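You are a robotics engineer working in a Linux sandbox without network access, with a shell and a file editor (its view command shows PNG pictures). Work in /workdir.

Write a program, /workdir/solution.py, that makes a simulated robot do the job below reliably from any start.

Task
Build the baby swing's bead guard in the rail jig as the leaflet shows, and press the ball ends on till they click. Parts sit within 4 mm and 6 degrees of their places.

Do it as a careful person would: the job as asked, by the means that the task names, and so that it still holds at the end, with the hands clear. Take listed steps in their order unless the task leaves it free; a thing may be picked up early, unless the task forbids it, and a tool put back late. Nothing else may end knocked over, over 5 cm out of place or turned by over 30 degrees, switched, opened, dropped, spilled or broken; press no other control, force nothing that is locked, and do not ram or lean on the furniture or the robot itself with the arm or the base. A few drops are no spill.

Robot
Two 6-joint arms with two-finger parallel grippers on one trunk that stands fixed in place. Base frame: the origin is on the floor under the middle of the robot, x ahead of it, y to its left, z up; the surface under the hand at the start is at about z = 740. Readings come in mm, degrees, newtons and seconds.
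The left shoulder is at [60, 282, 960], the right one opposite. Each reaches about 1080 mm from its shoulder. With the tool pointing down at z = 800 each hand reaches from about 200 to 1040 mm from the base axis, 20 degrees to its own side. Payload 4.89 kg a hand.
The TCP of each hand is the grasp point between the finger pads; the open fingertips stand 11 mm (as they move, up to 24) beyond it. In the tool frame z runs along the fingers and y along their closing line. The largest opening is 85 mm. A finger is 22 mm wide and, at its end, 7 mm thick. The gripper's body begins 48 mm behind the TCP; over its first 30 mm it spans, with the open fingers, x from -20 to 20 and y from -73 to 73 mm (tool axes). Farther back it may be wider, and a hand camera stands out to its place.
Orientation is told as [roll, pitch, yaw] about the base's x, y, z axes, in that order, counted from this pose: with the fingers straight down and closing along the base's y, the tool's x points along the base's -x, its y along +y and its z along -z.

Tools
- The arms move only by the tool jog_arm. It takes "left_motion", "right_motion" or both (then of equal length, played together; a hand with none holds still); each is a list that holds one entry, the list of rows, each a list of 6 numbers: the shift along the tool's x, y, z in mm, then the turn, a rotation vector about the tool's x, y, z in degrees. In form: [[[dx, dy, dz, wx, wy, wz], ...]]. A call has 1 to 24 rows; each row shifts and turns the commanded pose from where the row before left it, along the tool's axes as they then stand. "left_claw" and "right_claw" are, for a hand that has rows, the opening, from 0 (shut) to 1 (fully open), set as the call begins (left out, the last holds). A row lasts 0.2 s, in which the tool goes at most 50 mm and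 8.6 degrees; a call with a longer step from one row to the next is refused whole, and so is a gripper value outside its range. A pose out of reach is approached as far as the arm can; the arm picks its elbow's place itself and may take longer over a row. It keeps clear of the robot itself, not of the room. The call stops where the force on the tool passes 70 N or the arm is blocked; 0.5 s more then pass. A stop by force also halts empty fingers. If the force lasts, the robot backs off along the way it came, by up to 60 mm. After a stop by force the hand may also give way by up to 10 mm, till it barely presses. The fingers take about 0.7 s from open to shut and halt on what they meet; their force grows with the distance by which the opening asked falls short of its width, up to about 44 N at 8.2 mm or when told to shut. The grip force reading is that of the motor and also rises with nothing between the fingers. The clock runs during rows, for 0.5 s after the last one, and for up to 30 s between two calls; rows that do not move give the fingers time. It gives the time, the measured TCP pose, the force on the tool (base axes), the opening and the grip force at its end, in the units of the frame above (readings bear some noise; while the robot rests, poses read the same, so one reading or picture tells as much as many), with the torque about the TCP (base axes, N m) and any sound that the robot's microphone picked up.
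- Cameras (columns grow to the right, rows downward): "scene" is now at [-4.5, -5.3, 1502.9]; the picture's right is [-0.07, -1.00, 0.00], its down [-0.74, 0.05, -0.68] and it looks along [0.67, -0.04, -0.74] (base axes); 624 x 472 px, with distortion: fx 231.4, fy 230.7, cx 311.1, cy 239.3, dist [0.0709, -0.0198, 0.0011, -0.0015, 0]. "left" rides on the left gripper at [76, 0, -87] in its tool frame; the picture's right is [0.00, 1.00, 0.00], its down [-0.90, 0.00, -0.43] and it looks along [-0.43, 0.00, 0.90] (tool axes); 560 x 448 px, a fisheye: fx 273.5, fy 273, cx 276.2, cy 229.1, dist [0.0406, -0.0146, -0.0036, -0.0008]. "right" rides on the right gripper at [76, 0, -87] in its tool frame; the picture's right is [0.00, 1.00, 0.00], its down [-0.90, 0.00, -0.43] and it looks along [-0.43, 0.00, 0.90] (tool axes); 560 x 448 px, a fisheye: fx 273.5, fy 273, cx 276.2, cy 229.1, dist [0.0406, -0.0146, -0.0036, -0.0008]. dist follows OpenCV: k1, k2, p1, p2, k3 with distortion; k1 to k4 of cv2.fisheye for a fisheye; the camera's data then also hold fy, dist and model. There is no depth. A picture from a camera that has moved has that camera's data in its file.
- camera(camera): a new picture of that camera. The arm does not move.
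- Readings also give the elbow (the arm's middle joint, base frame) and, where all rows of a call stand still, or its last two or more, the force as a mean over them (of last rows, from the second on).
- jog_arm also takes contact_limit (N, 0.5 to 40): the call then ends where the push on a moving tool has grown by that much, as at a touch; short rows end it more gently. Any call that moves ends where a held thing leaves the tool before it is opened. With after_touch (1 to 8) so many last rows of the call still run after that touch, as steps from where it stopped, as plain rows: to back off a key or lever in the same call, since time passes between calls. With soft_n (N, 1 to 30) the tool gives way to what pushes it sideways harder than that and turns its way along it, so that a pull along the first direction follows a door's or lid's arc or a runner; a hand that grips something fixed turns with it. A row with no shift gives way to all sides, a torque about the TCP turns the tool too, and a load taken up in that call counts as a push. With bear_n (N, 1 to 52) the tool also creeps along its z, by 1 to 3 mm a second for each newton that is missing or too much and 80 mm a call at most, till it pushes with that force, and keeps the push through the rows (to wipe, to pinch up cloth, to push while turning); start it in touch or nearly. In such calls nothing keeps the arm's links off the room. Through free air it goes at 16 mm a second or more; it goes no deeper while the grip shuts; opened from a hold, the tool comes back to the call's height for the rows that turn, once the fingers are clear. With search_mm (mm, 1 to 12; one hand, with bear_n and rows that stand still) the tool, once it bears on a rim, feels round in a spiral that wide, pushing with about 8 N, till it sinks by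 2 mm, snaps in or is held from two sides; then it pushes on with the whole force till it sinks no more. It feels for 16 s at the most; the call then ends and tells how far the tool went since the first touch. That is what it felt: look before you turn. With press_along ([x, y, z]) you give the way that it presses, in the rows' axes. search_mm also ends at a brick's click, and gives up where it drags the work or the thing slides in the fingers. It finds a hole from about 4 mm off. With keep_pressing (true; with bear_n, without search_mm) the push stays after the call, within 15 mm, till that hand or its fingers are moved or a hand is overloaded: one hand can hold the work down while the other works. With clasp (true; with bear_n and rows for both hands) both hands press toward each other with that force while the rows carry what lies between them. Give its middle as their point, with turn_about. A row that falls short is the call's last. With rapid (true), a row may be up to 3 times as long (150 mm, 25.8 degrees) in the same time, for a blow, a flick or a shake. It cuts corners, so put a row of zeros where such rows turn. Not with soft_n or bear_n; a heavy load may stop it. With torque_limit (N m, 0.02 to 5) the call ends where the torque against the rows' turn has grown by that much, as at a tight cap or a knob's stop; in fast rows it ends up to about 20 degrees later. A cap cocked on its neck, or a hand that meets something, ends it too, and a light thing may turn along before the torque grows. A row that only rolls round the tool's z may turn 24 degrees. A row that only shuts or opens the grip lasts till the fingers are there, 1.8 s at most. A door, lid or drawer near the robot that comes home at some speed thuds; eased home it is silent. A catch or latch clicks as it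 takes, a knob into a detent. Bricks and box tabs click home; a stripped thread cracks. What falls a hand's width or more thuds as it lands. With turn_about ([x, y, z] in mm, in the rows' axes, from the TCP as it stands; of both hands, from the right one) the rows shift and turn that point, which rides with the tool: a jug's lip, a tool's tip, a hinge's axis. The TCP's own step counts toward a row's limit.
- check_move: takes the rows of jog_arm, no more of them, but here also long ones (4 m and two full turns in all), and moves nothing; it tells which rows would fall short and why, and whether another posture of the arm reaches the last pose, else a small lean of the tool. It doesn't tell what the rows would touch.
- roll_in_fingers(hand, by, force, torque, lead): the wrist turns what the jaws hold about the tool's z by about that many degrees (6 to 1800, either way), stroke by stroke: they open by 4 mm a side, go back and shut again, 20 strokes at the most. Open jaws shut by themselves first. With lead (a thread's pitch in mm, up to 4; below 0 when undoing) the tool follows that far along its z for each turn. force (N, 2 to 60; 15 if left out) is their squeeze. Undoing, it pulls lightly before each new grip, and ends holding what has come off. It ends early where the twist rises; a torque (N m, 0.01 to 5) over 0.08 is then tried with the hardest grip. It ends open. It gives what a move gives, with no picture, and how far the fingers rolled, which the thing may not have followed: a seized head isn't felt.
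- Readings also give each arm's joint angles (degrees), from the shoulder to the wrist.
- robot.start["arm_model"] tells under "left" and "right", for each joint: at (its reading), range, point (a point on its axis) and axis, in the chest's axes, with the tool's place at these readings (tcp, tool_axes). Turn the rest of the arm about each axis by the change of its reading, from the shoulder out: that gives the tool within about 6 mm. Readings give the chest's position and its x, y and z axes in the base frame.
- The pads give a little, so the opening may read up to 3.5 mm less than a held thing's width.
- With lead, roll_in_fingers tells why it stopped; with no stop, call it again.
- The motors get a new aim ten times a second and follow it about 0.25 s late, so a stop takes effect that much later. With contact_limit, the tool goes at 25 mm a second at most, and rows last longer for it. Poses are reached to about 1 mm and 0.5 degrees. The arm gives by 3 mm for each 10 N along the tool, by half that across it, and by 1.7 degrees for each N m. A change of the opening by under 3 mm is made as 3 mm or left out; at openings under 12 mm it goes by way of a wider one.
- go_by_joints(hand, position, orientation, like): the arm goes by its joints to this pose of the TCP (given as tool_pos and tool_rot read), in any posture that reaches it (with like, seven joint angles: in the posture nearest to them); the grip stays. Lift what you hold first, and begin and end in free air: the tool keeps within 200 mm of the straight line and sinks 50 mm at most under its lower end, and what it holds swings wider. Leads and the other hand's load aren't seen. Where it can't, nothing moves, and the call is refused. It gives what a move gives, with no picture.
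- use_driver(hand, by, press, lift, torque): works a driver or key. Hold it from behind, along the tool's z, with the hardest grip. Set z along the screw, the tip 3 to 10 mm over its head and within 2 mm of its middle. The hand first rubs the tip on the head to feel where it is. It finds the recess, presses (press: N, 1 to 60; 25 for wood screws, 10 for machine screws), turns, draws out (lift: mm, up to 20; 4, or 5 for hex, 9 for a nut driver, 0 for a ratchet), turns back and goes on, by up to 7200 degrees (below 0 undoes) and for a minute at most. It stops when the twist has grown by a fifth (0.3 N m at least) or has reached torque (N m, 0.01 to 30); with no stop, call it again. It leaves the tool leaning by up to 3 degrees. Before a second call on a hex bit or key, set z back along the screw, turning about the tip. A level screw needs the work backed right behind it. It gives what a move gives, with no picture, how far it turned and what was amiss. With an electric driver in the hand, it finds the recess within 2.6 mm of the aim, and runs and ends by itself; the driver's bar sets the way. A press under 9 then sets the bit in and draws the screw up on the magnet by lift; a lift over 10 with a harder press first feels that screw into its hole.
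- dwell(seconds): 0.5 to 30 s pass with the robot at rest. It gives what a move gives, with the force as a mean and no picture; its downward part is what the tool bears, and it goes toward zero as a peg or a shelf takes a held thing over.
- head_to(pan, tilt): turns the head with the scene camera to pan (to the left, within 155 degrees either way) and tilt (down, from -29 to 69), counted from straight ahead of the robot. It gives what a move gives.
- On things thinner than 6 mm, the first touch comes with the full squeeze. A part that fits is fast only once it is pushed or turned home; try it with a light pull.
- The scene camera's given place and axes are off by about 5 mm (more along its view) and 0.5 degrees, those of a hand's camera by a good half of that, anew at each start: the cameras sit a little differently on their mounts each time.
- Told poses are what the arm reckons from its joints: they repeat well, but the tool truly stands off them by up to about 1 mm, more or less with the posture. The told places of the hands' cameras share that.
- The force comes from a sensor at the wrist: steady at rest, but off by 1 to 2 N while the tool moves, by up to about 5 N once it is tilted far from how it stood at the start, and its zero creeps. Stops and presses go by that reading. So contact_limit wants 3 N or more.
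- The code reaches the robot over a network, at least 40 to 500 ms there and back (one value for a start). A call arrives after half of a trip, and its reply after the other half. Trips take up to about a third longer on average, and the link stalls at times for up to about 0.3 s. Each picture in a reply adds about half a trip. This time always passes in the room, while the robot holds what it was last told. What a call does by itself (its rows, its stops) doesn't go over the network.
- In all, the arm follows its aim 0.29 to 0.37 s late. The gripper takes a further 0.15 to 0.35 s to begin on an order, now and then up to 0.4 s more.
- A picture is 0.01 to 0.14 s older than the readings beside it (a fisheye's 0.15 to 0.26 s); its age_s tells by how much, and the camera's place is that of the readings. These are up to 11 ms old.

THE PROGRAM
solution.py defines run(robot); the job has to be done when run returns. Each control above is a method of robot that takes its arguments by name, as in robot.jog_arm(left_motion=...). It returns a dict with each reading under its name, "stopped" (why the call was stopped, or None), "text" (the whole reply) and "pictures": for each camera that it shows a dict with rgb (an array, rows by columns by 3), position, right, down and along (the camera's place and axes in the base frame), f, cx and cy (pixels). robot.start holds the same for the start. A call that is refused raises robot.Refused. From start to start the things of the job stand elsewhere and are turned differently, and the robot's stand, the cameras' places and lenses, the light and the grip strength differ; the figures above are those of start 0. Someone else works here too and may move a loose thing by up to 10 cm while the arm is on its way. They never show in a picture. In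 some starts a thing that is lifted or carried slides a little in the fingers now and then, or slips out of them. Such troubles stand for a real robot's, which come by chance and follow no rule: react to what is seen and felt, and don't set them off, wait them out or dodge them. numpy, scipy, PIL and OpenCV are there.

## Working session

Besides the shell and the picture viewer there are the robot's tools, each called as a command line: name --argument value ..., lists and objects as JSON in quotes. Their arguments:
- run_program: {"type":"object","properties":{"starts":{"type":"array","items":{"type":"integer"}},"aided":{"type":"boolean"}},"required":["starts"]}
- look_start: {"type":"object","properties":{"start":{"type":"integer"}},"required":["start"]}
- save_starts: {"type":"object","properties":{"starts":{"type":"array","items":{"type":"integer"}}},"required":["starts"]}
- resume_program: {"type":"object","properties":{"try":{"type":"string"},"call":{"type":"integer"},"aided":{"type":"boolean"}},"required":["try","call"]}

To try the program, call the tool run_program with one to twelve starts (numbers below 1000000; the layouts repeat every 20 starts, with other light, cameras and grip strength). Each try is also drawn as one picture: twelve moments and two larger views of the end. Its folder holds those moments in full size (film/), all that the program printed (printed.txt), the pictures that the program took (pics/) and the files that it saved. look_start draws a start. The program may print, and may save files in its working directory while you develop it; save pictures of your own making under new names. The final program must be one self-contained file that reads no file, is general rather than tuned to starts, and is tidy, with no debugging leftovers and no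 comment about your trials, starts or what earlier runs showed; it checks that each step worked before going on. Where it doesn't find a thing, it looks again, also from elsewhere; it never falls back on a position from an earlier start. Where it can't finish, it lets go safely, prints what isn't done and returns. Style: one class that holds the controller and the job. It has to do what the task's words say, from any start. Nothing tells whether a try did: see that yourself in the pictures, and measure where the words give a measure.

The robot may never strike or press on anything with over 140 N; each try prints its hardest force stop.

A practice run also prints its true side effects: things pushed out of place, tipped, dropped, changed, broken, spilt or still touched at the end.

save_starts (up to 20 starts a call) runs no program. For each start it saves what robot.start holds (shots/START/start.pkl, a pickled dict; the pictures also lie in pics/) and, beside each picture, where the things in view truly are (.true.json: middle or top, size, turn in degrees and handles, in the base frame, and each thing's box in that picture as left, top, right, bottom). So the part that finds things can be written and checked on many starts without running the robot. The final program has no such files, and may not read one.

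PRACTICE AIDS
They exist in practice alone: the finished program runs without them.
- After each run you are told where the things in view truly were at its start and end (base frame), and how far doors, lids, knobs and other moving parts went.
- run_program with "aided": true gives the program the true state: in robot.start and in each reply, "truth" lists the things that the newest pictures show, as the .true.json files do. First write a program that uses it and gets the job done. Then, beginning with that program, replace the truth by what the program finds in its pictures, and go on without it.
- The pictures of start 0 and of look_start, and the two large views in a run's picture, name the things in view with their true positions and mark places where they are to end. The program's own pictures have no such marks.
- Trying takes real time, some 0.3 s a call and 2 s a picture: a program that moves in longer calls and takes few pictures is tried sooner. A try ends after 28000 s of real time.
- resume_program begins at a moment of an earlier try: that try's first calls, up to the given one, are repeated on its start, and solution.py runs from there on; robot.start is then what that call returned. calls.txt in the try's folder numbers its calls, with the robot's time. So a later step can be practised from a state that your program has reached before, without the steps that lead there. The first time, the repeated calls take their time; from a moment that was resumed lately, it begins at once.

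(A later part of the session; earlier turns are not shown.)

run_program --starts '[242,231,233,234,235,236,237,238,239,246,249,240]'

```text
start 242: the program ran to its end; ended at 1150 s after 689 calls; force stops 0; side effects: none; picture: runs/022_start242/film.png
truly, at the start (base frame, mm): dark bottom rail middle [382.0, 204.0, 753.0], turned 15.0 degrees; green disc bead middle [625.0, -265.0, 748.0], turned 82.0 degrees; blue barrel bead middle [412.0, -111.0, 753.0], turned -166.0 degrees; green disc bead middle [711.0, 190.0, 748.0], turned -21.0 degrees; plain barrel bead middle [725.0, 370.0, 753.0], turned 104.0 degrees; yellow disc bead middle [486.0, 28.0, 748.0], turned -27.0 degrees; plain barrel bead middle [505.0, 317.0, 753.0], turned 136.0 degrees; red cube bead middle [350.0, 345.0, 753.0], turned -99.0 degrees; plain barrel bead middle [580.0, 416.0, 753.0], turned 43.0 degrees; red cube bead middle [568.0, 305.0, 753.0], turned 117.0 degrees; blue barrel bead middle [328.0, -171.0, 753.0], turned 115.0 degrees; red cube bead middle [784.0, 418.0, 753.0], turned 29.0 degrees; blue barrel bead middle [468.0, -115.0, 753.0], turned 118.0 degrees; pale top rail middle [696.0, 14.0, 750.0], turned -92.0 degrees; guard spindle middle [637.0, -186.0, 821.0], turned -77.0 degrees; guard spindle middle [681.0, -176.0, 821.0], turned -77.0 degrees
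truly, at the end (base frame, mm): dark bottom rail middle [599.0, 81.0, 768.0], turned -90.0 degrees; green disc bead middle [594.0, 161.0, 788.0], turned 33.0 degrees; blue barrel bead middle [579.0, 161.0, 859.0], turned -168.0 degrees; green disc bead middle [594.0, 1.0, 788.0], turned -90.0 degrees; plain barrel bead middle [585.0, 81.0, 834.0], turned 71.0 degrees; yellow disc bead middle [589.0, 81.0, 813.0], turned -65.0 degrees; plain barrel bead middle [590.0, 161.0, 808.0], turned 104.0 degrees; red cube bead middle [584.0, 161.0, 834.0], turned -90.0 degrees; plain barrel bead middle [590.0, 1.0, 808.0], turned 45.0 degrees; red cube bead middle [584.0, 2.0, 834.0], turned 89.0 degrees; blue barrel bead middle [593.0, 81.0, 793.0], turned 89.0 degrees; red cube bead middle [579.0, 82.0, 859.0], turned -1.0 degrees; blue barrel bead middle [579.0, 2.0, 859.0], turned 121.0 degrees; pale top rail middle [574.0, 82.0, 882.0], turned 90.0 degrees; guard spindle middle [585.0, 1.0, 832.0], turned -79.0 degrees; ball end middle [570.0, 82.0, 904.0], turned -34.0 degrees
Setback: the ball is not seen in its place.
Setback: the ball is not seen in its place.
Setback: the ball is not seen in its place.
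Setback: the ball is not seen in its place.
Setback: the ball is not seen in its place.
Setback: the ball is not seen in its place.
Not fitted: ball

start 231: the program ran to its end; ended at 752 s after 464 calls; force stops 0; side effects: none; picture: runs/022_start231/film.png
truly, at the start (base frame, mm): dark bottom rail middle [427.0, -164.0, 753.0], turned -14.0 degrees; green disc bead middle [559.0, -280.0, 748.0], turned -62.0 degrees; blue barrel bead middle [528.0, -428.0, 753.0], turned -12.0 degrees; green disc bead middle [765.0, 197.0, 748.0], turned 102.0 degrees; plain barrel bead middle [494.0, 108.0, 753.0], turned -163.0 degrees; yellow disc bead middle [395.0, 104.0, 748.0], turned -83.0 degrees; plain barrel bead middle [571.0, 172.0, 753.0], turned 98.0 degrees; red cube bead middle [704.0, 180.0, 753.0], turned -44.0 degrees; plain barrel bead middle [576.0, 114.0, 753.0], turned -106.0 degrees; red cube bead middle [412.0, -67.0, 753.0], turned -102.0 degrees; blue barrel bead middle [480.0, -271.0, 753.0], turned -38.0 degrees; red cube bead middle [511.0, -19.0, 753.0], turned -111.0 degrees; blue barrel bead middle [705.0, -154.0, 753.0], turned -121.0 degrees; pale top rail middle [764.0, -69.0, 750.0], turned -93.0 degrees; guard spindle middle [661.0, -280.0, 821.0], turned -85.0 degrees; guard spindle middle [706.0, -276.0, 821.0], turned -85.0 degrees
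truly, at the end (base frame, mm): dark bottom rail middle [649.0, -71.0, 765.0], turned 90.0 degrees; green disc bead middle [650.0, 9.0, 786.0], turned -96.0 degrees; blue barrel bead middle [651.0, -150.0, 859.0], turned -12.0 degrees; green disc bead middle [649.0, -150.0, 786.0], turned 69.0 degrees; plain barrel bead middle [650.0, 9.0, 807.0], turned 158.0 degrees; yellow disc bead middle [650.0, -71.0, 812.0], turned -105.0 degrees; plain barrel bead middle [650.0, -71.0, 833.0], turned 75.0 degrees; red cube bead middle [650.0, -71.0, 859.0], turned 3.0 degrees; plain barrel bead middle [649.0, -150.0, 807.0], turned -84.0 degrees; red cube bead middle [650.0, 10.0, 833.0], turned -91.0 degrees; blue barrel bead middle [650.0, -71.0, 791.0], turned 37.0 degrees; red cube bead middle [650.0, -151.0, 833.0], turned -90.0 degrees; blue barrel bead middle [650.0, 9.0, 859.0], turned -123.0 degrees; pale top rail middle [650.0, -71.0, 882.0], turned -90.0 degrees; guard spindle middle [650.0, -151.0, 830.0], turned -81.0 degrees; ball end middle [650.0, 9.0, 905.0], turned 11.0 degrees
The bead guard is built.

start 233: the program ran to its end; ended at 673 s after 440 calls; force stops 0; side effects: none; picture: runs/022_start233/film.png
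truly, at the start (base frame, mm): dark bottom rail middle [415.0, -115.0, 753.0], turned -173.0 degrees; green disc bead middle [567.0, -187.0, 748.0], turned -79.0 degrees; blue barrel bead middle [723.0, -336.0, 753.0], turned 128.0 degrees; green disc bead middle [738.0, 264.0, 748.0], turned 131.0 degrees; plain barrel bead middle [615.0, 349.0, 753.0], turned -100.0 degrees; yellow disc bead middle [836.0, 341.0, 748.0], turned 97.0 degrees; plain barrel bead middle [524.0, 113.0, 753.0], turned -45.0 degrees; red cube bead middle [535.0, 374.0, 753.0], turned 112.0 degrees; plain barrel bead middle [481.0, 216.0, 753.0], turned 55.0 degrees; red cube bead middle [735.0, 370.0, 753.0], turned 44.0 degrees; blue barrel bead middle [480.0, 49.0, 753.0], turned -139.0 degrees; red cube bead middle [578.0, 233.0, 753.0], turned -60.0 degrees; blue barrel bead middle [559.0, -371.0, 753.0], turned -69.0 degrees; pale top rail middle [757.0, 30.0, 750.0], turned -89.0 degrees; guard spindle middle [693.0, -204.0, 821.0], turned -89.0 degrees; guard spindle middle [738.0, -204.0, 821.0], turned -89.0 degrees
truly, at the end (base frame, mm): dark bottom rail middle [650.0, 29.0, 765.0], turned 90.0 degrees; green disc bead middle [649.0, 109.0, 786.0], turned -108.0 degrees; blue barrel bead middle [650.0, 29.0, 791.0], turned 84.0 degrees; green disc bead middle [650.0, -51.0, 786.0], turned 96.0 degrees; plain barrel bead middle [650.0, 29.0, 833.0], turned -134.0 degrees; yellow disc bead middle [650.0, 29.0, 812.0], turned 89.0 degrees; plain barrel bead middle [650.0, -51.0, 807.0], turned -44.0 degrees; red cube bead middle [650.0, 109.0, 833.0], turned 91.0 degrees; plain barrel bead middle [650.0, 109.0, 807.0], turned 28.0 degrees; red cube bead middle [650.0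, 29.0, 859.0], turned -3.0 degrees; blue barrel bead middle [650.0, -51.0, 859.0], turned -139.0 degrees; red cube bead middle [650.0, -51.0, 833.0], turned -90.0 degrees; blue barrel bead middle [650.0, 109.0, 859.0], turned -69.0 degrees; pale top rail middle [650.0, 29.0, 882.0], turned 90.0 degrees; guard spindle middle [650.0, -51.0, 830.0], turned -88.0 degrees; guard spindle middle [650.0, 29.0, 830.0], turned -87.0 degrees
The bead guard is built.

start 234: the program ran to its end; ended at 864 s after 469 calls; force stops 0; side effects: none; picture: runs/022_start234/film.png
truly, at the start (base frame, mm): dark bottom rail middle [573.0, -86.0, 753.0], turned -88.0 degrees; green disc bead middle [399.0, -189.0, 748.0], turned 143.0 degrees; blue barrel bead middle [849.0, -344.0, 753.0], turned 92.0 degrees; green disc bead middle [600.0, 161.0, 748.0], turned -57.0 degrees; plain barrel bead middle [714.0, 229.0, 753.0], turned -97.0 degrees; yellow disc bead middle [444.0, 225.0, 748.0], turned 35.0 degrees; plain barrel bead middle [488.0, -80.0, 753.0], turned -63.0 degrees; red cube bead middle [808.0, 106.0, 753.0], turned -91.0 degrees; plain barrel bead middle [835.0, 217.0, 753.0], turned 84.0 degrees; red cube bead middle [432.0, -72.0, 753.0], turned -84.0 degrees; blue barrel bead middle [494.0, -183.0, 753.0], turned 176.0 degrees; red cube bead middle [774.0, 194.0, 753.0], turned 80.0 degrees; blue barrel bead middle [788.0, -427.0, 753.0], turned 39.0 degrees; pale top rail middle [790.0, -63.0, 750.0], turned -91.0 degrees; guard spindle middle [647.0, -283.0, 821.0], turned -104.0 degrees; guard spindle middle [691.0, -294.0, 821.0], turned -104.0 degrees
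truly, at the end (base frame, mm): dark bottom rail middle [700.0, -69.0, 765.0], turned -90.0 degrees; green disc bead middle [700.0, 11.0, 786.0], turned 126.0 degrees; blue barrel bead middle [700.0, 11.0, 859.0], turned 92.0 degrees; green disc bead middle [700.0, -149.0, 786.0], turned -86.0 degrees; plain barrel bead middle [700.0, 11.0, 807.0], turned -107.0 degrees; yellow disc bead middle [700.0, -69.0, 812.0], turned 3.0 degrees; plain barrel bead middle [701.0, -149.0, 807.0], turned -85.0 degrees; red cube bead middle [701.0, -69.0, 859.0], turned 179.0 degrees; plain barrel bead middle [700.0, -69.0, 833.0], turned 44.0 degrees; red cube bead middle [700.0, 11.0, 833.0], turned -90.0 degrees; blue barrel bead middle [700.0, -69.0, 791.0], turned 138.0 degrees; red cube bead middle [701.0, -148.0, 833.0], turned 88.0 degrees; blue barrel bead middle [701.0, -149.0, 859.0], turned 37.0 degrees; pale top rail middle [701.0, -69.0, 882.0], turned -89.0 degrees; guard spindle middle [700.0, 11.0, 830.0], turned -103.0 degrees; guard spindle middle [700.0, -69.0, 830.0], turned -105.0 degrees
The bead guard is built.

start 235: the program ran to its end; ended at 668 s after 457 calls; force stops 0; side effects: none; picture: runs/022_start235/film.png
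truly, at the start (base frame, mm): dark bottom rail middle [486.0, -19.0, 753.0], turned -91.0 degrees; green disc bead middle [459.0, -246.0, 748.0], turned 56.0 degrees; blue barrel bead middle [596.0, -300.0, 753.0], turned 61.0 degrees; green disc bead middle [591.0, 227.0, 748.0], turned 70.0 degrees; plain barrel bead middle [485.0, 179.0, 753.0], turned -126.0 degrees; yellow disc bead middle [357.0, -106.0, 748.0], turned -173.0 degrees; plain barrel bead middle [332.0, 146.0, 753.0], turned 91.0 degrees; red cube bead middle [382.0, 90.0, 753.0], turned 75.0 degrees; plain barrel bead middle [767.0, 273.0, 753.0], turned -32.0 degrees; red cube bead middle [398.0, 231.0, 753.0], turned -65.0 degrees; blue barrel bead middle [860.0, -357.0, 753.0], turned -114.0 degrees; red cube bead middle [671.0, 231.0, 753.0], turned -103.0 degrees; blue barrel bead middle [416.0, -330.0, 753.0], turned -15.0 degrees; pale top rail middle [691.0, 59.0, 750.0], turned -94.0 degrees; guard spindle middle [697.0, -260.0, 821.0], turned -79.0 degrees; guard spindle middle [741.0, -251.0, 821.0], turned -79.0 degrees
truly, at the end (base frame, mm): dark bottom rail middle [599.0, -20.0, 765.0], turned -90.0 degrees; green disc bead middle [600.0, 60.0, 786.0], turned 26.0 degrees; blue barrel bead middle [601.0, 61.0, 859.0], turned 57.0 degrees; green disc bead middle [599.0, -100.0, 786.0], turned 43.0 degrees; plain barrel bead middle [600.0, 60.0, 807.0], turned -115.0 degrees; yellow disc bead middle [600.0, -20.0, 812.0], turned 165.0 degrees; plain barrel bead middle [599.0, -100.0, 807.0], turned 88.0 degrees; red cube bead middle [599.0, -100.0, 833.0], turned 89.0 degrees; plain barrel bead middle [600.0, -19.0, 833.0], turned 30.0 degrees; red cube bead middle [600.0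, -20.0, 859.0], turned -89.0 degrees; blue barrel bead middle [600.0, -100.0, 859.0], turned -114.0 degrees; red cube bead middle [601.0, 60.0, 833.0], turned -89.0 degrees; blue barrel bead middle [600.0, -20.0, 791.0], turned -39.0 degrees; pale top rail middle [601.0, -19.0, 882.0], turned -90.0 degrees; guard spindle middle [600.0, -20.0, 830.0], turned -79.0 degrees; guard spindle middle [599.0, -100.0, 830.0], turned -78.0 degrees
The bead guard is built.

start 236: the program ran to its end; ended at 701 s after 457 calls; force stops 0; side effects: none; picture: runs/022_start236/film.png
truly, at the start (base frame, mm): dark bottom rail middle [407.0, 106.0, 753.0], turned 176.0 degrees; green disc bead middle [457.0, 8.0, 748.0], turned 179.0 degrees; blue barrel bead middle [379.0, -21.0, 753.0], turned 99.0 degrees; green disc bead middle [654.0, 221.0, 748.0], turned -82.0 degrees; plain barrel bead middle [490.0, 216.0, 753.0], turned 15.0 degrees; yellow disc bead middle [781.0, 346.0, 748.0], turned 164.0 degrees; plain barrel bead middle [413.0, 204.0, 753.0], turned -148.0 degrees; red cube bead middle [532.0, 329.0, 753.0], turned -99.0 degrees; plain barrel bead middle [600.0, 314.0, 753.0], turned -19.0 degrees; red cube bead middle [524.0, -104.0, 753.0], turned -61.0 degrees; blue barrel bead middle [445.0, -175.0, 753.0], turned 154.0 degrees; red cube bead middle [405.0, 349.0, 753.0], turned -25.0 degrees; blue barrel bead middle [632.0, -350.0, 753.0], turned 136.0 degrees; pale top rail middle [721.0, -43.0, 750.0], turned -92.0 degrees; guard spindle middle [563.0, -184.0, 821.0], turned -82.0 degrees; guard spindle middle [608.0, -178.0, 821.0], turned -82.0 degrees
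truly, at the end (base frame, mm): dark bottom rail middle [600.0, 31.0, 765.0], turned 90.0 degrees; green disc bead middle [599.0, 111.0, 786.0], turned -172.0 degrees; blue barrel bead middle [599.0, 111.0, 859.0], turned 99.0 degrees; green disc bead middle [601.0, -49.0, 786.0], turned -137.0 degrees; plain barrel bead middle [601.0, -50.0, 807.0], turned -21.0 degrees; yellow disc bead middle [600.0, 31.0, 812.0], turned 156.0 degrees; plain barrel bead middle [600.0, 111.0, 807.0], turned -143.0 degrees; red cube bead middle [600.0, 111.0, 833.0], turned -89.0 degrees; plain barrel bead middle [600.0, 30.0, 833.0], turned -46.0 degrees; red cube bead middle [600.0, 31.0, 859.0], turned -91.0 degrees; blue barrel bead middle [600.0, 31.0, 791.0], turned 120.0 degrees; red cube bead middle [601.0, -50.0, 833.0], turned 0.0 degrees; blue barrel bead middle [601.0, -50.0, 859.0], turned 136.0 degrees; pale top rail middle [600.0, 30.0, 882.0], turned 90.0 degrees; ball end middle [599.0, 111.0, 905.0], turned -35.0 degrees; ball end middle [600.0, 31.0, 905.0], turned -11.0 degrees
The bead guard is built.

start 237: the program ran to its end; ended at 722 s after 485 calls; force stops 0; side effects: none; picture: runs/022_start237/film.png
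truly, at the start (base frame, mm): dark bottom rail middle [406.0, 28.0, 753.0], turned -103.0 degrees; green disc bead middle [755.0, -397.0, 748.0], turned 64.0 degrees; blue barrel bead middle [724.0, -227.0, 753.0], turned 65.0 degrees; green disc bead middle [442.0, 322.0, 748.0], turned -175.0 degrees; plain barrel bead middle [709.0, 298.0, 753.0], turned -9.0 degrees; yellow disc bead middle [638.0, 226.0, 748.0], turned 37.0 degrees; plain barrel bead middle [884.0, 285.0, 753.0], turned -57.0 degrees; red cube bead middle [615.0, 316.0, 753.0], turned 14.0 degrees; plain barrel bead middle [565.0, 260.0, 753.0], turned 54.0 degrees; red cube bead middle [592.0, 157.0, 753.0], turned 125.0 degrees; blue barrel bead middle [655.0, -400.0, 753.0], turned -16.0 degrees; red cube bead middle [500.0, 109.0, 753.0], turned -62.0 degrees; blue barrel bead middle [320.0, -326.0, 753.0], turned -95.0 degrees; pale top rail middle [689.0, -54.0, 750.0], turned -78.0 degrees; guard spindle middle [530.0, -281.0, 821.0], turned -90.0 degrees; guard spindle middle [575.0, -281.0, 821.0], turned -90.0 degrees
truly, at the end (base frame, mm): dark bottom rail middle [599.0, -19.0, 765.0], turned 90.0 degrees; green disc bead middle [599.0, -99.0, 786.0], turned 29.0 degrees; blue barrel bead middle [598.0, -100.0, 859.0], turned 80.0 degrees; green disc bead middle [599.0, 60.0, 786.0], turned 164.0 degrees; plain barrel bead middle [599.0, -100.0, 807.0], turned -42.0 degrees; yellow disc bead middle [599.0, -20.0, 812.0], turned 1.0 degrees; plain barrel bead middle [599.0, -19.0, 833.0], turned -56.0 degrees; red cube bead middle [600.0, 60.0, 833.0], turned 0.0 degrees; plain barrel bead middle [600.0, 61.0, 807.0], turned 58.0 degrees; red cube bead middle [599.0, -20.0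, 859.0], turned 179.0 degrees; blue barrel bead middle [600.0, 60.0, 859.0], turned -15.0 degrees; red cube bead middle [599.0, -100.0, 833.0], turned -92.0 degrees; blue barrel bead middle [599.0, -19.0, 791.0], turned -168.0 degrees; pale top rail middle [599.0, -20.0, 882.0], turned 90.0 degrees; guard spindle middle [599.0, -99.0, 830.0], turned -85.0 degrees; ball end middle [599.0, -19.0, 905.0], turned 169.0 degrees
Setback: the ball is not where it was.
The bead guard is built.

start 238: the program ran to its end; ended at 961 s after 626 calls; force stops 1, the hardest at 70 N; side effects: none; picture: runs/022_start238/film.png
truly, at the start (base frame, mm): dark bottom rail middle [668.0, -22.0, 753.0], turned -95.0 degrees; green disc bead middle [664.0, -205.0, 748.0], turned 130.0 degrees; blue barrel bead middle [527.0, -413.0, 753.0], turned 67.0 degrees; green disc bead middle [620.0, 191.0, 748.0], turned 52.0 degrees; plain barrel bead middle [427.0, 106.0, 753.0], turned 78.0 degrees; yellow disc bead middle [540.0, -5.0, 748.0], turned -114.0 degrees; plain barrel bead middle [778.0, 281.0, 753.0], turned 13.0 degrees; red cube bead middle [921.0, 188.0, 753.0], turned -139.0 degrees; plain barrel bead middle [799.0, 182.0, 753.0], turned -155.0 degrees; red cube bead middle [872.0, 281.0, 753.0], turned -26.0 degrees; blue barrel bead middle [586.0, -67.0, 753.0], turned -147.0 degrees; red cube bead middle [696.0, 144.0, 753.0], turned -48.0 degrees; blue barrel bead middle [448.0, -327.0, 753.0], turned -28.0 degrees; pale top rail middle [848.0, -5.0, 750.0], turned -81.0 degrees; guard spindle middle [775.0, -305.0, 821.0], turned -77.0 degrees; guard spindle middle [818.0, -295.0, 821.0], turned -77.0 degrees
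truly, at the end (base frame, mm): dark bottom rail middle [750.0, -69.0, 765.0], turned 90.0 degrees; green disc bead middle [750.0, -149.0, 786.0], turned 92.0 degrees; blue barrel bead middle [750.0, -148.0, 859.0], turned 66.0 degrees; green disc bead middle [751.0, 11.0, 786.0], turned 31.0 degrees; plain barrel bead middle [751.0, 11.0, 807.0], turned 83.0 degrees; yellow disc bead middle [750.0, -69.0, 812.0], turned -145.0 degrees; plain barrel bead middle [750.0, -149.0, 807.0], turned 9.0 degrees; red cube bead middle [750.0, -69.0, 859.0], turned -90.0 degrees; plain barrel bead middle [750.0, -69.0, 833.0], turned -155.0 degrees; red cube bead middle [750.0, 11.0, 833.0], turned 3.0 degrees; blue barrel bead middle [750.0, 11.0, 859.0], turned -145.0 degrees; red cube bead middle [750.0, -149.0, 833.0], turned -90.0 degrees; blue barrel bead middle [750.0, -69.0, 791.0], turned -36.0 degrees; pale top rail middle [750.0, -68.0, 882.0], turned -90.0 degrees; guard spindle middle [750.0, -149.0, 830.0], turned -79.0 degrees; ball end middle [750.0, 12.0, 905.0], turned 51.0 degrees
Setback: the dark rail is not where it was.
Setback: the ball is not seen in its place.
Setback: the fingers met something beside the ball.
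Setback: the right hand did not get to its place (stopped in row 4 (right hand): the force on the tool passed its limit at 70 N (the readings are from after the stop); the commanded pose is now the measured one).
Setback: the left hand did not get to its place (out of reach).
Setback: the left hand did not get to its place (out of reach).
Setback: the right hand did not get to its place (out of reach).
Setback: the right hand did not get to its place (out of reach).
Not fitted: ball

start 239: the program ran to its end; ended at 1612 s after 787 calls; force stops 0; side effects: none; picture: runs/022_start239/film.png
truly, at the start (base frame, mm): dark bottom rail middle [399.0, -97.0, 753.0], turned -173.0 degrees; green disc bead middle [592.0, -296.0, 748.0], turned -8.0 degrees; blue barrel bead middle [413.0, -357.0, 753.0], turned 42.0 degrees; green disc bead middle [478.0, 8.0, 748.0], turned 154.0 degrees; plain barrel bead middle [301.0, -25.0, 753.0], turned -96.0 degrees; yellow disc bead middle [418.0, 212.0, 748.0], turned -174.0 degrees; plain barrel bead middle [335.0, 66.0, 753.0], turned -147.0 degrees; red cube bead middle [541.0, 189.0, 753.0], turned -177.0 degrees; plain barrel bead middle [631.0, 174.0, 753.0], turned 143.0 degrees; red cube bead middle [513.0, 111.0, 753.0], turned 54.0 degrees; blue barrel bead middle [484.0, -276.0, 753.0], turned -118.0 degrees; red cube bead middle [638.0, 237.0, 753.0], turned 124.0 degrees; blue barrel bead middle [756.0, -400.0, 753.0], turned 169.0 degrees; pale top rail middle [689.0, -6.0, 750.0], turned -92.0 degrees; guard spindle middle [673.0, -315.0, 821.0], turned -76.0 degrees; guard spindle middle [716.0, -304.0, 821.0], turned -76.0 degrees
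truly, at the end (base frame, mm): dark bottom rail middle [599.0, -69.0, 765.0], turned -90.0 degrees; green disc bead middle [600.0, -149.0, 786.0], turned -4.0 degrees; blue barrel bead middle [601.0, 11.0, 859.0], turned 42.0 degrees; green disc bead middle [600.0, 11.0, 786.0], turned 124.0 degrees; plain barrel bead middle [600.0, 11.0, 807.0], turned -101.0 degrees; yellow disc bead middle [600.0, -69.0, 812.0], turned 160.0 degrees; plain barrel bead middle [600.0, -149.0, 807.0], turned 131.0 degrees; red cube bead middle [601.0, 11.0, 833.0], turned -178.0 degrees; plain barrel bead middle [600.0, -69.0, 833.0], turned 76.0 degrees; red cube bead middle [601.0, -68.0, 859.0], turned 88.0 degrees; blue barrel bead middle [600.0, -69.0, 791.0], turned -159.0 degrees; red cube bead middle [600.0, -149.0, 833.0], turned 135.0 degrees; blue barrel bead middle [600.0, -149.0, 859.0], turned -154.0 degrees; pale top rail middle [601.0, -69.0, 882.0], turned -91.0 degrees; guard spindle middle [600.0, -149.0, 830.0], turned -9.0 degrees; ball end middle [601.0, -69.0, 905.0], turned 92.0 degrees
Setback: the ball is not seen in its place.
Setback: the ball does not go in.
Setback: the ball is not seen in its place.
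Setback: the ball is not seen in its place.
Setback: the ball does not go in.
Setback: the ball is not seen in its place.
Not fitted: ball

start 246: the program ran to its end; ended at 897 s after 603 calls; force stops 0; side effects: none; picture: runs/022_start246/film.png
truly, at the start (base frame, mm): dark bottom rail middle [669.0, 58.0, 753.0], turned -91.0 degrees; green disc bead middle [665.0, -270.0, 748.0], turned 153.0 degrees; blue barrel bead middle [1014.0, -267.0, 753.0], turned 63.0 degrees; green disc bead middle [819.0, 357.0, 748.0], turned -43.0 degrees; plain barrel bead middle [600.0, 161.0, 753.0], turned 109.0 degrees; yellow disc bead middle [506.0, 346.0, 748.0], turned -23.0 degrees; plain barrel bead middle [903.0, 404.0, 753.0], turned 30.0 degrees; red cube bead middle [965.0, 372.0, 753.0], turned -169.0 degrees; plain barrel bead middle [805.0, 185.0, 753.0], turned 14.0 degrees; red cube bead middle [598.0, 330.0, 753.0], turned -64.0 degrees; blue barrel bead middle [591.0, -120.0, 753.0], turned -148.0 degrees; red cube bead middle [615.0, 231.0, 753.0], turned 51.0 degrees; blue barrel bead middle [617.0, -43.0, 753.0], turned 168.0 degrees; pale top rail middle [865.0, 87.0, 750.0], turned -88.0 degrees; guard spindle middle [733.0, -172.0, 821.0], turned -87.0 degrees; guard spindle middle [778.0, -169.0, 821.0], turned -87.0 degrees
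truly, at the end (base frame, mm): dark bottom rail middle [749.0, 81.0, 765.0], turned -90.0 degrees; green disc bead middle [749.0, 1.0, 786.0], turned 115.0 degrees; blue barrel bead middle [749.0, 1.0, 859.0], turned 62.0 degrees; green disc bead middle [749.0, 161.0, 786.0], turned -71.0 degrees; plain barrel bead middle [749.0, 161.0, 807.0], turned 105.0 degrees; yellow disc bead middle [749.0, 80.0, 812.0], turned -53.0 degrees; plain barrel bead middle [749.0, 80.0, 833.0], turned 5.0 degrees; red cube bead middle [749.0, 80.0, 859.0], turned 180.0 degrees; plain barrel bead middle [749.0, 1.0, 807.0], turned -23.0 degrees; red cube bead middle [749.0, 161.0, 833.0], turned -90.0 degrees; blue barrel bead middle [749.0, 161.0, 859.0], turned -148.0 degrees; red cube bead middle [749.0, 1.0, 833.0], turned 89.0 degrees; blue barrel bead middle [749.0, 80.0, 791.0], turned 138.0 degrees; pale top rail middle [749.0, 82.0, 882.0], turned 90.0 degrees; guard spindle middle [749.0, 1.0, 830.0], turned -85.0 degrees; ball end middle [750.0, 20.0, 903.0], turned -107.0 degrees
Setback: the ball is not seen in its place.
Setback: no ball is in sight and in reach.
Setback: the ball is not where it was.
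Setback: no ball is in sight and in reach.
Setback: the ball is not where it was.
Setback: the ball is not where it was.
Not fitted: ball

start 249: the program ran to its end; ended at 786 s after 472 calls; force stops 0; side effects: none; picture: runs/022_start249/film.png
truly, at the start (base frame, mm): dark bottom rail middle [642.0, -86.0, 753.0], turned -70.0 degrees; green disc bead middle [857.0, -351.0, 748.0], turned 166.0 degrees; blue barrel bead middle [990.0, -312.0, 753.0], turned 34.0 degrees; green disc bead middle [515.0, 74.0, 748.0], turned 61.0 degrees; plain barrel bead middle [873.0, 284.0, 753.0], turned -29.0 degrees; yellow disc bead middle [511.0, 154.0, 748.0], turned 109.0 degrees; plain barrel bead middle [589.0, 119.0, 753.0], turned 87.0 degrees; red cube bead middle [582.0, 233.0, 753.0], turned -112.0 degrees; plain barrel bead middle [788.0, 289.0, 753.0], turned 66.0 degrees; red cube bead middle [762.0, 218.0, 753.0], turned -36.0 degrees; blue barrel bead middle [486.0, -143.0, 753.0], turned 34.0 degrees; red cube bead middle [1005.0, 251.0, 753.0], turned -55.0 degrees; blue barrel bead middle [930.0, -285.0, 753.0], turned -83.0 degrees; pale top rail middle [847.0, 32.0, 750.0], turned 103.0 degrees; guard spindle middle [760.0, -242.0, 821.0], turned -98.0 degrees; guard spindle middle [805.0, -248.0, 821.0], turned -98.0 degrees
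truly, at the end (base frame, mm): dark bottom rail middle [750.0, -20.0, 765.0], turned -90.0 degrees; green disc bead middle [751.0, -100.0, 786.0], turned 144.0 degrees; blue barrel bead middle [751.0, -99.0, 859.0], turned 34.0 degrees; green disc bead middle [750.0, 61.0, 786.0], turned 24.0 degrees; plain barrel bead middle [751.0, -20.0, 833.0], turned -34.0 degrees; yellow disc bead middle [751.0, -20.0, 812.0], turned 82.0 degrees; plain barrel bead middle [751.0, -99.0, 807.0], turned 81.0 degrees; red cube bead middle [750.0, 60.0, 833.0], turned -89.0 degrees; plain barrel bead middle [750.0, 60.0, 807.0], turned 64.0 degrees; red cube bead middle [751.0, -99.0, 833.0], turned 0.0 degrees; blue barrel bead middle [751.0, -20.0, 791.0], turned 37.0 degrees; red cube bead middle [751.0, -19.0, 859.0], turned 1.0 degrees; blue barrel bead middle [750.0, 61.0, 859.0], turned -81.0 degrees; pale top rail middle [751.0, -19.0, 882.0], turned 90.0 degrees; guard spindle middle [750.0, 60.0, 830.0], turned -100.0 degrees; guard spindle middle [751.0, -20.0, 830.0], turned -97.0 degrees
The bead guard is built.

start 240: the program ran to its end; ended at 910 s after 490 calls; force stops 0; side effects: none; picture: runs/022_start240/film.png
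truly, at the start (base frame, mm): dark bottom rail middle [673.0, 25.0, 753.0], turned -93.0 degrees; green disc bead middle [661.0, -176.0, 748.0], turned 57.0 degrees; blue barrel bead middle [637.0, -303.0, 753.0], turned -110.0 degrees; green disc bead middle [475.0, 209.0, 748.0], turned 24.0 degrees; plain barrel bead middle [753.0, 258.0, 753.0], turned 1.0 degrees; yellow disc bead middle [607.0, 174.0, 748.0], turned 5.0 degrees; plain barrel bead middle [593.0, 86.0, 753.0], turned 28.0 degrees; red cube bead middle [854.0, 128.0, 753.0], turned 47.0 degrees; plain barrel bead middle [780.0, 208.0, 753.0], turned 65.0 degrees; red cube bead middle [883.0, 245.0, 753.0], turned 68.0 degrees; blue barrel bead middle [612.0, 15.0, 753.0], turned -100.0 degrees; red cube bead middle [689.0, 200.0, 753.0], turned 93.0 degrees; blue barrel bead middle [553.0, -268.0, 753.0], turned 64.0 degrees; pale top rail middle [861.0, -54.0, 750.0], turned -88.0 degrees; guard spindle middle [701.0, -259.0, 821.0], turned -99.0 degrees; guard spindle middle [745.0, -266.0, 821.0], turned -99.0 degrees
truly, at the end (base frame, mm): dark bottom rail middle [749.0, -20.0, 765.0], turned 90.0 degrees; green disc bead middle [749.0, 60.0, 786.0], turned 24.0 degrees; blue barrel bead middle [750.0, -99.0, 859.0], turned -101.0 degrees; green disc bead middle [749.0, -100.0, 786.0], turned -3.0 degrees; plain barrel bead middle [749.0, -100.0, 807.0], turned 4.0 degrees; yellow disc bead middle [749.0, -20.0, 812.0], turned 0.0 degrees; plain barrel bead middle [749.0, 60.0, 807.0], turned 37.0 degrees; red cube bead middle [749.0, -20.0, 859.0], turned 89.0 degrees; plain barrel bead middle [750.0, -19.0, 833.0], turned 66.0 degrees; red cube bead middle [749.0, -99.0, 833.0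], turned 91.0 degrees; blue barrel bead middle [749.0, -20.0, 791.0], turned -93.0 degrees; red cube bead middle [749.0, 61.0, 833.0], turned 90.0 degrees; blue barrel bead middle [750.0, 61.0, 859.0], turned 64.0 degrees; pale top rail middle [750.0, -19.0, 882.0], turned -90.0 degrees; guard spindle middle [749.0, -100.0, 830.0], turned -99.0 degrees; ball end middle [750.0, 60.0, 905.0], turned -5.0 degrees
Setback: the ball did not come between the fingers.
The bead guard is built.
```

```bash
cd /workdir; for s in 242 246; do echo == $s; awk '/STEP \(.ball/{f=1} f' runs/022_start$s/log.txt | grep -v "travel\|found\|heard None" | awk '/SETBACK/{n++} n<2' | grep -v " view " | cut -c1-150 | tail -26; done
```

```text
== 242
735   sight [598.7,80.3,759.0] 90.3 sup 0.82 seen 0.45
742   heard snap None [600.5,79.1,939.7,0.0,-1.0,0.0] [1.1, 0.1, 26.8] 0.0
742   pressed 26 [600.5,79.1,939.7,0.0,-1.0,0.0] [1.1, 0.1, 26.8] True
745 STEP ('ball', -80) right cost 6 yaw 0/0 lean 12 shift 0 gap 42 [906.1,-245.3,750.5]
756   measure ball [906.9,-245.0,750.5] d [0.8,0.4] 0.0 sup 0.79 seen 1.00 match 0.96
762   hold [2.1,0.0,18.1] d [0.2,0.0,0.0] [0.0,0.0,0.0] sup 0.72 seen 0.65 gap 27.6
770   hold [0.5,-0.1,19.6] d [-1.6,0.0,1.5] [0.0,-0.3,0.0] sup 0.83 seen 0.67 gap 27.6
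770   sight [600.8,80.4,759.0] 90.4 sup 0.24 seen 0.41
774   lowered 0 [595.6,0.4,918.4,-0.2,-11.9,-0.1] lowest 918.8
777   pressed 22 [595.3,0.4,889.4,-0.2,-11.9,-0.1] [2.2, -0.4, 2.5] False
780   measure ball [597.7,-0.4,903.5] d [-1.4,-0.7] 90.3 sup 0.10 seen 1.00 match 0.17
784   measure ball [596.4,-0.4,903.5] d [-2.7,-0.6] 90.3 sup 0.24 seen 1.00 match 0.27
786   measure ball [602.0,-1.2,903.5] d [2.9,-1.5] 90.3 sup 0.32 seen 1.00 match 0.29
786 SETBACK the ball is not seen in its place
819   measure ball [598.8,-0.8,903.5] d [-0.3,-1.1] 90.3 sup 0.33 seen 1.00 match 0.17
821   measure ball [600.5,0.5,903.5] d [1.5,0.2] 90.3 sup 0.27 seen 1.00 match 0.32
821 STEP ('ball', -80) left cost 0 yaw 0/0 lean 0 shift 0 gap 42 [744.3,-20.2,750.5]
827   measure ball [745.6,-18.9,750.5] d [1.2,1.4] 0.0 sup 1.00 seen 1.00 match 0.91
833   hold [0.5,0.2,16.4] d [0.1,0.2,0.0] [0.0,0.0,0.0] sup 0.82 seen 0.69 gap 27.6
839   hold [-0.3,0.2,17.4] d [-0.8,-0.1,1.0] [0.0,0.0,0.0] sup 1.00 seen 0.68 gap 27.6
839   sight [602.5,79.1,759.0] 89.6 sup 0.20 seen 0.37
843   lowered 0 [598.1,0.4,917.1,0.1,-0.1,-0.2] lowest 916.9
845   pressed 22 [598.3,0.1,887.2,0.1,-0.2,-0.2] [2.9, -0.4, 2.1] False
848   measure ball [599.7,1.0,903.5] d [0.6,0.7] 90.3 sup 0.06 seen 1.00 match 0.20
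852   measure ball [599.7,-1.8,903.5] d [0.6,-2.1] 90.3 sup 0.38 seen 1.00 match 0.16
855   measure ball [601.1,1.5,903.5] d [2.0,1.3] 90.3 sup 0.33 seen 1.00 match 0.31
== 246
621   lowered 0 [748.6,159.1,917.8,-0.2,1.1,0.0] lowest 914.5
623   heard snap None [748.8,158.4,915.8,-0.2,0.6,0.0] [0.2, 0.0, 21.0] 27.3
623   pressed 22 [748.8,158.4,915.8,-0.2,0.6,0.0] [0.2, 0.0, 21.0] True
628   measure ball [748.7,159.1,903.5] d [-0.3,0.1] 89.8 sup 0.92 seen 1.00 match 0.86
628 STEP ('ball', 0) right cost 1 yaw 0/0 lean 0 shift 0 gap 42 [877.7,-291.0,750.5]
638   measure ball [878.1,-291.9,750.5] d [0.4,-0.8] 0.0 sup 0.92 seen 1.00 match 0.87
643   hold [0.1,0.1,16.6] d [0.2,0.1,0.0] [0.0,0.0,0.0] sup 0.81 seen 0.66 gap 27.6
650   hold [-0.5,-0.1,17.7] d [-0.6,-0.1,1.1] [0.0,-0.1,0.0] sup 0.88 seen 0.66 gap 27.6
650   sight [748.4,79.0,759.0] 89.9 sup 0.79 seen 0.43
653   lowered 0 [748.4,79.3,921.3,-0.2,-0.1,-0.2] lowest 917.2
655   heard snap None [749.3,79.1,919.1,0.0,-0.7,-0.2] [-0.7, 0.2, 21.5] 27.6
655   pressed 22 [749.3,79.1,919.1,0.0,-0.7,-0.2] [-0.7, 0.2, 21.5] True
660   measure ball [748.2,80.5,903.5] d [-0.2,1.4] 89.9 sup 0.93 seen 1.00 match 0.90
660 STEP ('ball', -80) right cost 0 yaw 0/0 lean 0 shift 0 gap 42 [765.2,-267.0,750.5]
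665   measure ball [765.2,-266.5,750.5] d [0.1,0.4] 0.0 sup 0.90 seen 1.00 match 0.92
671   hold [0.3,0.1,17.0] d [-0.1,0.1,0.0] [0.0,0.0,0.0] sup 0.80 seen 0.65 gap 27.3
677   hold [0.3,0.1,17.0] d [0.0,0.0,0.0] [0.0,0.0,0.0] sup 0.42 seen 0.47 gap 21.7
677   sight [748.3,79.9,759.0] 89.9 sup 0.80 seen 0.42
680   lowered 0 [748.9,-0.2,924.8,0.0,0.2,0.3] lowest 916.5
682   pressed 22 [749.2,0.6,924.6,0.2,-0.3,0.4] [-1.1, -1.0, 21.8] False
686   measure ball [748.4,-0.9,903.5] d [0.2,-0.8] 89.9 sup 0.15 seen 1.00 match 0.20
690   measure ball [748.6,-0.2,903.5] d [0.4,0.0] 89.9 sup 0.31 seen 1.00 match 0.28
692   measure ball [749.7,-0.2,903.5] d [1.6,0.0] 89.9 sup 0.28 seen 1.00 match 0.29
692 SETBACK the ball is not seen in its place
720   measure ball [748.0,-0.7,903.5] d [-0.2,-0.6] 89.9 sup 0.29 seen 1.00 match 0.26
722   measure ball [748.7,2.9,903.5] d [0.5,3.0] 89.9 sup 0.40 seen 1.00 match 0.35
```

```bash
cd /workdir; for s in 238 239; do echo == $s; awk '/STEP \(.ball/{f=1} f' runs/022_start$s/log.txt | grep -v "travel\|heard None" | awk '/SETBACK/{n++} n<2' | grep -v " view " | cut -c1-150 | tail -32; done
```

```text
== 238
693   pressed 26 [752.2,10.7,939.5,0.1,-0.6,0.0] [0.1, -0.2, 26.2] True
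696 STEP ('ball', 0) right cost 0 yaw 0/0 lean 0 shift 0 gap 42 [534.0,-239.2,750.5]
702   measure ball [533.5,-239.1,750.5] d [-0.5,0.2] 0.0 sup 0.88 seen 1.00 match 0.99
707   hold [-0.3,0.1,17.0] d [-0.4,0.1,0.0] [0.0,0.0,0.0] sup 0.91 seen 0.65 gap 27.6
713   hold [-0.3,0.1,17.0] d [0.0,0.0,0.0] [0.0,0.0,0.0] sup 0.27 seen 0.59 gap 25.6
713   sight [751.6,-69.6,759.0] 89.7 sup 0.80 seen 0.42
716   lowered 0 [751.7,-69.7,924.3,0.0,0.1,0.0] lowest 916.5
718   pressed 22 [752.5,-69.3,923.9,0.2,-0.4,0.0] [-0.8, 0.3, 21.6] False
722   heard thud None [751.1,-70.3,924.1,-0.2,0.1,0.0] [-0.6, -0.2, -0.6] 41.6
723   measure ball [751.5,-70.0,903.5] d [0.0,-0.4] 89.7 sup 0.23 seen 1.00 match 0.25
726   measure ball [752.2,-69.2,903.5] d [0.6,0.5] 89.7 sup 0.25 seen 1.00 match 0.28
728   measure ball [753.1,-70.0,903.5] d [1.5,-0.4] 89.7 sup 0.27 seen 1.00 match 0.37
728 SETBACK the ball is not seen in its place
753   found stand [819.5,-294.0,754.0] 12.5 q 0.74
753   found ball [799.8,-384.8,750.5] 0.0 q 0.82
753   found ball [807.7,-89.2,750.5] 0.0 q 0.79
757   measure ball [751.3,-69.2,903.5] d [-0.2,0.4] 89.7 sup 0.31 seen 1.00 match 0.21
759   measure ball [751.6,-70.3,903.5] d [0.0,-0.7] 89.7 sup 0.27 seen 1.00 match 0.38
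759 STEP ('ball', 0) right cost 0 yaw 0/0 lean 0 shift 0 gap 42 [799.8,-384.8,750.5]
769   measure ball [800.1,-386.1,750.5] d [0.3,-1.3] 0.0 sup 0.88 seen 1.00 match 0.96
774   hold [0.2,0.0,16.9] d [0.0,0.0,0.0] [0.0,0.0,0.0] sup 0.79 seen 0.65 gap 27.6
781   hold [-0.6,-0.1,18.2] d [-0.8,-0.2,1.3] [0.0,-0.3,0.0] sup 1.00 seen 0.65 gap 27.6
781   sight [751.1,-69.6,759.0] 89.8 sup 0.78 seen 0.42
787   lowered 0 [750.1,-69.2,921.3,0.0,0.0,0.0] lowest 917.7
789   pressed 22 [751.1,-69.0,915.6,0.1,-0.4,0.0] [-0.9, 0.5, 18.5] False
794   measure ball [750.9,-68.9,903.5] d [-0.2,0.7] 89.8 sup 0.87 seen 1.00 match 0.89
795   sight [751.1,-69.3,759.0] 89.8 sup 0.76 seen 0.43
801   heard snap None [752.7,-68.0,939.4,0.3,-0.7,-0.1] [-0.7, -0.5, 25.7] 0.0
801   pressed 26 [752.7,-68.0,939.4,0.3,-0.7,-0.1] [-0.7, -0.5, 25.7] True
803 STEP ('ball', -80) right cost 165 yaw 0/0 lean 0 shift 0 gap 42 [807.7,-89.2,750.5]
808   measure ball [807.7,-89.2,750.5] d [0.0,0.0] 0.0 sup 0.00 seen 0.00 match 0.00
812   measure ball [809.6,-87.2,750.5] d [1.9,2.0] 0.0 sup 0.88 seen 1.00 match 0.97
== 239
712 SETBACK the ball is not seen in its place
736   found stand [716.2,-303.1,754.0] 14.3 q 0.54
736   found ball [535.3,-202.0,750.5] 0.0 q 0.87
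742   measure ball [600.3,-148.5,903.5] d [0.8,1.3] 90.0 sup 0.31 seen 1.00 match 0.11
744   measure ball [600.1,-149.9,903.5] d [0.6,-0.1] 90.0 sup 0.29 seen 1.00 match 0.17
744 STEP ('ball', -80) left cost 6 yaw 0/0 lean 12 shift 0 gap 42 [535.3,-202.0,750.5]
749   measure ball [537.3,-203.8,750.5] d [1.9,-1.8] 0.0 sup 0.84 seen 1.00 match 0.99
754   hold [1.2,0.0,19.2] d [0.0,0.0,0.0] [0.0,0.0,0.0] sup 0.43 seen 0.67 gap 27.2
759   hold [1.6,-0.2,16.2] d [0.4,-0.2,-2.9] [0.1,0.3,0.0] sup 0.96 seen 0.64 gap 27.2
759   sight [599.1,-69.8,759.0] 90.0 sup 0.80 seen 0.44
762   lowered 0 [597.6,-149.9,932.4,0.0,-12.4,-0.2] lowest 915.7
764   lowered 1 [596.5,-149.6,932.8,-0.1,-12.6,-0.1] lowest 915.7
781   searched [597.2,-152.9,932.2,-0.1,-12.8,0.1] : [-0.1, -2.7, -0.1] chest position: [-0
783   lowered 2 [597.9,-152.2,930.7,-0.2,-12.5,0.1] lowest 915.7
800   searched [598.2,-151.1,929.7,-0.3,-12.6,-0.1] : [0.9, 1.2, 0.0] chest position: [-0.1,
802   lowered 3 [598.3,-151.5,928.3,-0.2,-12.4,-0.1] lowest 915.7
804   hold [0.7,0.2,10.7] d [-0.9,0.4,-5.6] [-0.1,0.2,0.0] sup 0.98 seen 0.61 gap 27.2
804   sight [599.8,-69.6,759.0] 89.5 sup 0.78 seen 0.44
809   lowered 0 [597.6,-149.9,927.4,-0.1,-12.4,0.4] lowest 910.1
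810   lowered 1 [598.0,-150.1,927.4,-0.3,-12.7,0.5] lowest 910.1
828   searched [600.7,-149.6,927.2,-0.2,-12.8,-0.1] : [2.7, 0.4, -0.1] chest position: [-0.1
829   lowered 2 [600.4,-150.0,925.7,-0.4,-12.8,0.4] lowest 910.1
847   searched [601.4,-148.1,924.9,-0.2,-12.8,-0.1] : [0.4, 1.3, 0.0] chest position: [-0.1,
848   lowered 3 [602.1,-148.7,924.0,-0.1,-12.6,-0.1] lowest 910.1
851   hold [0.6,-0.1,5.8] d [-0.1,-0.3,-4.9] [0.0,0.1,0.0] sup 0.94 seen 0.56 gap 26.8
851   sight [599.5,-70.2,759.0] 89.0 sup 0.73 seen 0.43
854   lowered 0 [597.3,-149.8,922.8,0.3,-12.2,-0.2] lowest 905.3
855   lowered 1 [597.8,-150.3,922.6,0.3,-12.2,-0.2] lowest 905.3
873   searched [597.6,-152.5,922.3,0.2,-12.8,-0.4] : [-0.4, -2.3, -0.1] chest position: [-0
874   lowered 2 [598.0,-153.1,920.6,0.1,-12.4,-0.4] lowest 905.3
892   searched [597.9,-151.4,918.5,0.1,-12.4,-1.1] : [-0.1, 0.9, 0.0] chest position: [-0.2
893   lowered 3 [598.4,-151.1,917.7,0.0,-12.4,-0.1] lowest 905.3
```

```bash
cd /workdir; for s in 242:735:772 246:660:680 238:696:716 239:675:712; do IFS=: read a b c <<<$s; echo == $a; awk -v b=$b -v c=$c '$1>=b && $1<=c' runs/022_start$a/log.txt | grep -v "heard None"| cut -c1-130; done
```

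```text
== 242
735   view 103
735   sight [598.7,80.3,759.0] 90.3 sup 0.82 seen 0.45
742   heard snap None [600.5,79.1,939.7,0.0,-1.0,0.0] [1.1, 0.1, 26.8] 0.0
742   pressed 26 [600.5,79.1,939.7,0.0,-1.0,0.0] [1.1, 0.1, 26.8] True
745 STEP ('ball', -80) right cost 6 yaw 0/0 lean 12 shift 0 gap 42 [906.1,-245.3,750.5]
745   travel 3 z 964.4 cost 0.0 [500.0,480.0,1050.0,0.0,0.0,0.0]
750   travel 3 z 829.0 cost 968.1 [903.6,-245.3,829.0,0.0,-12.0,0.0]
756   view 104
756   measure ball [906.9,-245.0,750.5] d [0.8,0.4] 0.0 sup 0.79 seen 1.00 match 0.96
762   view 105
762   hold [2.1,0.0,18.1] d [0.2,0.0,0.0] [0.0,0.0,0.0] sup 0.72 seen 0.65 gap 27.6
764   travel 3 z 860.0 cost 1921.2 [597.3,0.4,950.8,-0.2,-12.2,0.0]
770   view 106
770   hold [0.5,-0.1,19.6] d [-1.6,0.0,1.5] [0.0,-0.3,0.0] sup 0.83 seen 0.67 gap 27.6
770   sight [600.8,80.4,759.0] 90.4 sup 0.24 seen 0.41
== 246
660   view 104
660   measure ball [748.2,80.5,903.5] d [-0.2,1.4] 89.9 sup 0.93 seen 1.00 match 0.90
660 STEP ('ball', -80) right cost 0 yaw 0/0 lean 0 shift 0 gap 42 [765.2,-267.0,750.5]
660   travel 3 z 960.0 cost 0.0 [765.2,-267.0,827.2,0.0,0.0,0.0]
665   view 105
665   measure ball [765.2,-266.5,750.5] d [0.1,0.4] 0.0 sup 0.90 seen 1.00 match 0.92
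671   view 106
671   hold [0.3,0.1,17.0] d [-0.1,0.1,0.0] [0.0,0.0,0.0] sup 0.80 seen 0.65 gap 27.3
672   travel 3 z 949.6 cost 0.0 [748.5,-1.1,949.6,0.0,0.2,0.0]
677   view 107
677   hold [0.3,0.1,17.0] d [0.0,0.0,0.0] [0.0,0.0,0.0] sup 0.42 seen 0.47 gap 21.7
677   sight [748.3,79.9,759.0] 89.9 sup 0.80 seen 0.42
680   lowered 0 [748.9,-0.2,924.8,0.0,0.2,0.3] lowest 916.5
== 238
696 STEP ('ball', 0) right cost 0 yaw 0/0 lean 0 shift 0 gap 42 [534.0,-239.2,750.5]
696   travel 3 z 960.0 cost 0.0 [534.0,-239.2,827.2,0.0,0.0,0.0]
702   view 114
702   measure ball [533.5,-239.1,750.5] d [-0.5,0.2] 0.0 sup 0.88 seen 1.00 match 0.99
707   view 115
707   hold [-0.3,0.1,17.0] d [-0.4,0.1,0.0] [0.0,0.0,0.0] sup 0.91 seen 0.65 gap 27.6
708   travel 3 z 949.6 cost 0.0 [750.4,-69.8,949.6,0.0,0.1,0.0]
713   view 116
713   hold [-0.3,0.1,17.0] d [0.0,0.0,0.0] [0.0,0.0,0.0] sup 0.27 seen 0.59 gap 25.6
713   sight [751.6,-69.6,759.0] 89.7 sup 0.80 seen 0.42
716   lowered 0 [751.7,-69.7,924.3,0.0,0.1,0.0] lowest 916.5
== 239
675   view 101
675   measure ball [599.9,-68.7,903.5] d [0.1,1.0] 90.1 sup 0.87 seen 1.00 match 0.91
675 STEP ('ball', -80) right cost 0 yaw 0/0 lean 0 shift 0 gap 42 [804.0,-455.1,750.5]
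675   travel 3 z 960.0 cost 0.0 [804.0,-455.1,827.2,0.0,0.0,0.0]
682   view 102
682   measure ball [804.4,-455.6,750.5] d [0.4,-0.6] 0.0 sup 0.97 seen 1.00 match 0.97
689   view 103
689   hold [-0.4,0.3,16.4] d [0.0,0.3,0.0] [0.0,0.0,0.0] sup 0.89 seen 0.65 gap 27.6
690   travel 3 z 949.0 cost 0.0 [599.4,-149.8,949.0,-0.4,0.1,0.0]
695   view 104
695   hold [-0.4,0.3,16.4] d [0.0,0.0,0.0] [0.0,0.0,0.0] sup 0.30 seen 0.55 gap 25.2
695   sight [599.5,-69.8,759.0] 90.0 sup 0.83 seen 0.40
699   lowered 0 [599.8,-149.4,923.7,-0.4,0.0,0.0] lowest 915.9
701   pressed 22 [600.4,-149.3,923.3,-0.2,-0.4,0.1] [-1.7, -0.1, 21.5] False
704   heard thud None [599.5,-149.8,924.7,-0.2,0.1,0.1] [-0.5, -0.3, 0.3] 42.4
706   view 105
706   measure ball [599.4,-151.1,903.5] d [-0.1,-1.3] 90.0 sup 0.19 seen 1.00 match 0.29
706   travel 3 z 950.1 cost 0.0 [524.5,-109.8,1009.5,0.0,-35.0,0.0]
710   view 106
710   measure ball [600.6,-147.1,903.5] d [1.1,2.7] 90.0 sup 0.29 seen 1.00 match 0.13
710   travel 3 z 1008.8 cost 0.0 [524.5,-199.8,1009.5,0.0,-35.0,0.0]
712   view 107
712   measure ball [599.9,-148.9,903.5] d [0.4,0.9] 90.0 sup 0.27 seen 1.00 match 0.19
712 SETBACK the ball is not seen in its place
712   travel 3 z 1009.8 cost 0.0 [401.2,-145.4,1050.0,0.0,0.0,0.0]
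```

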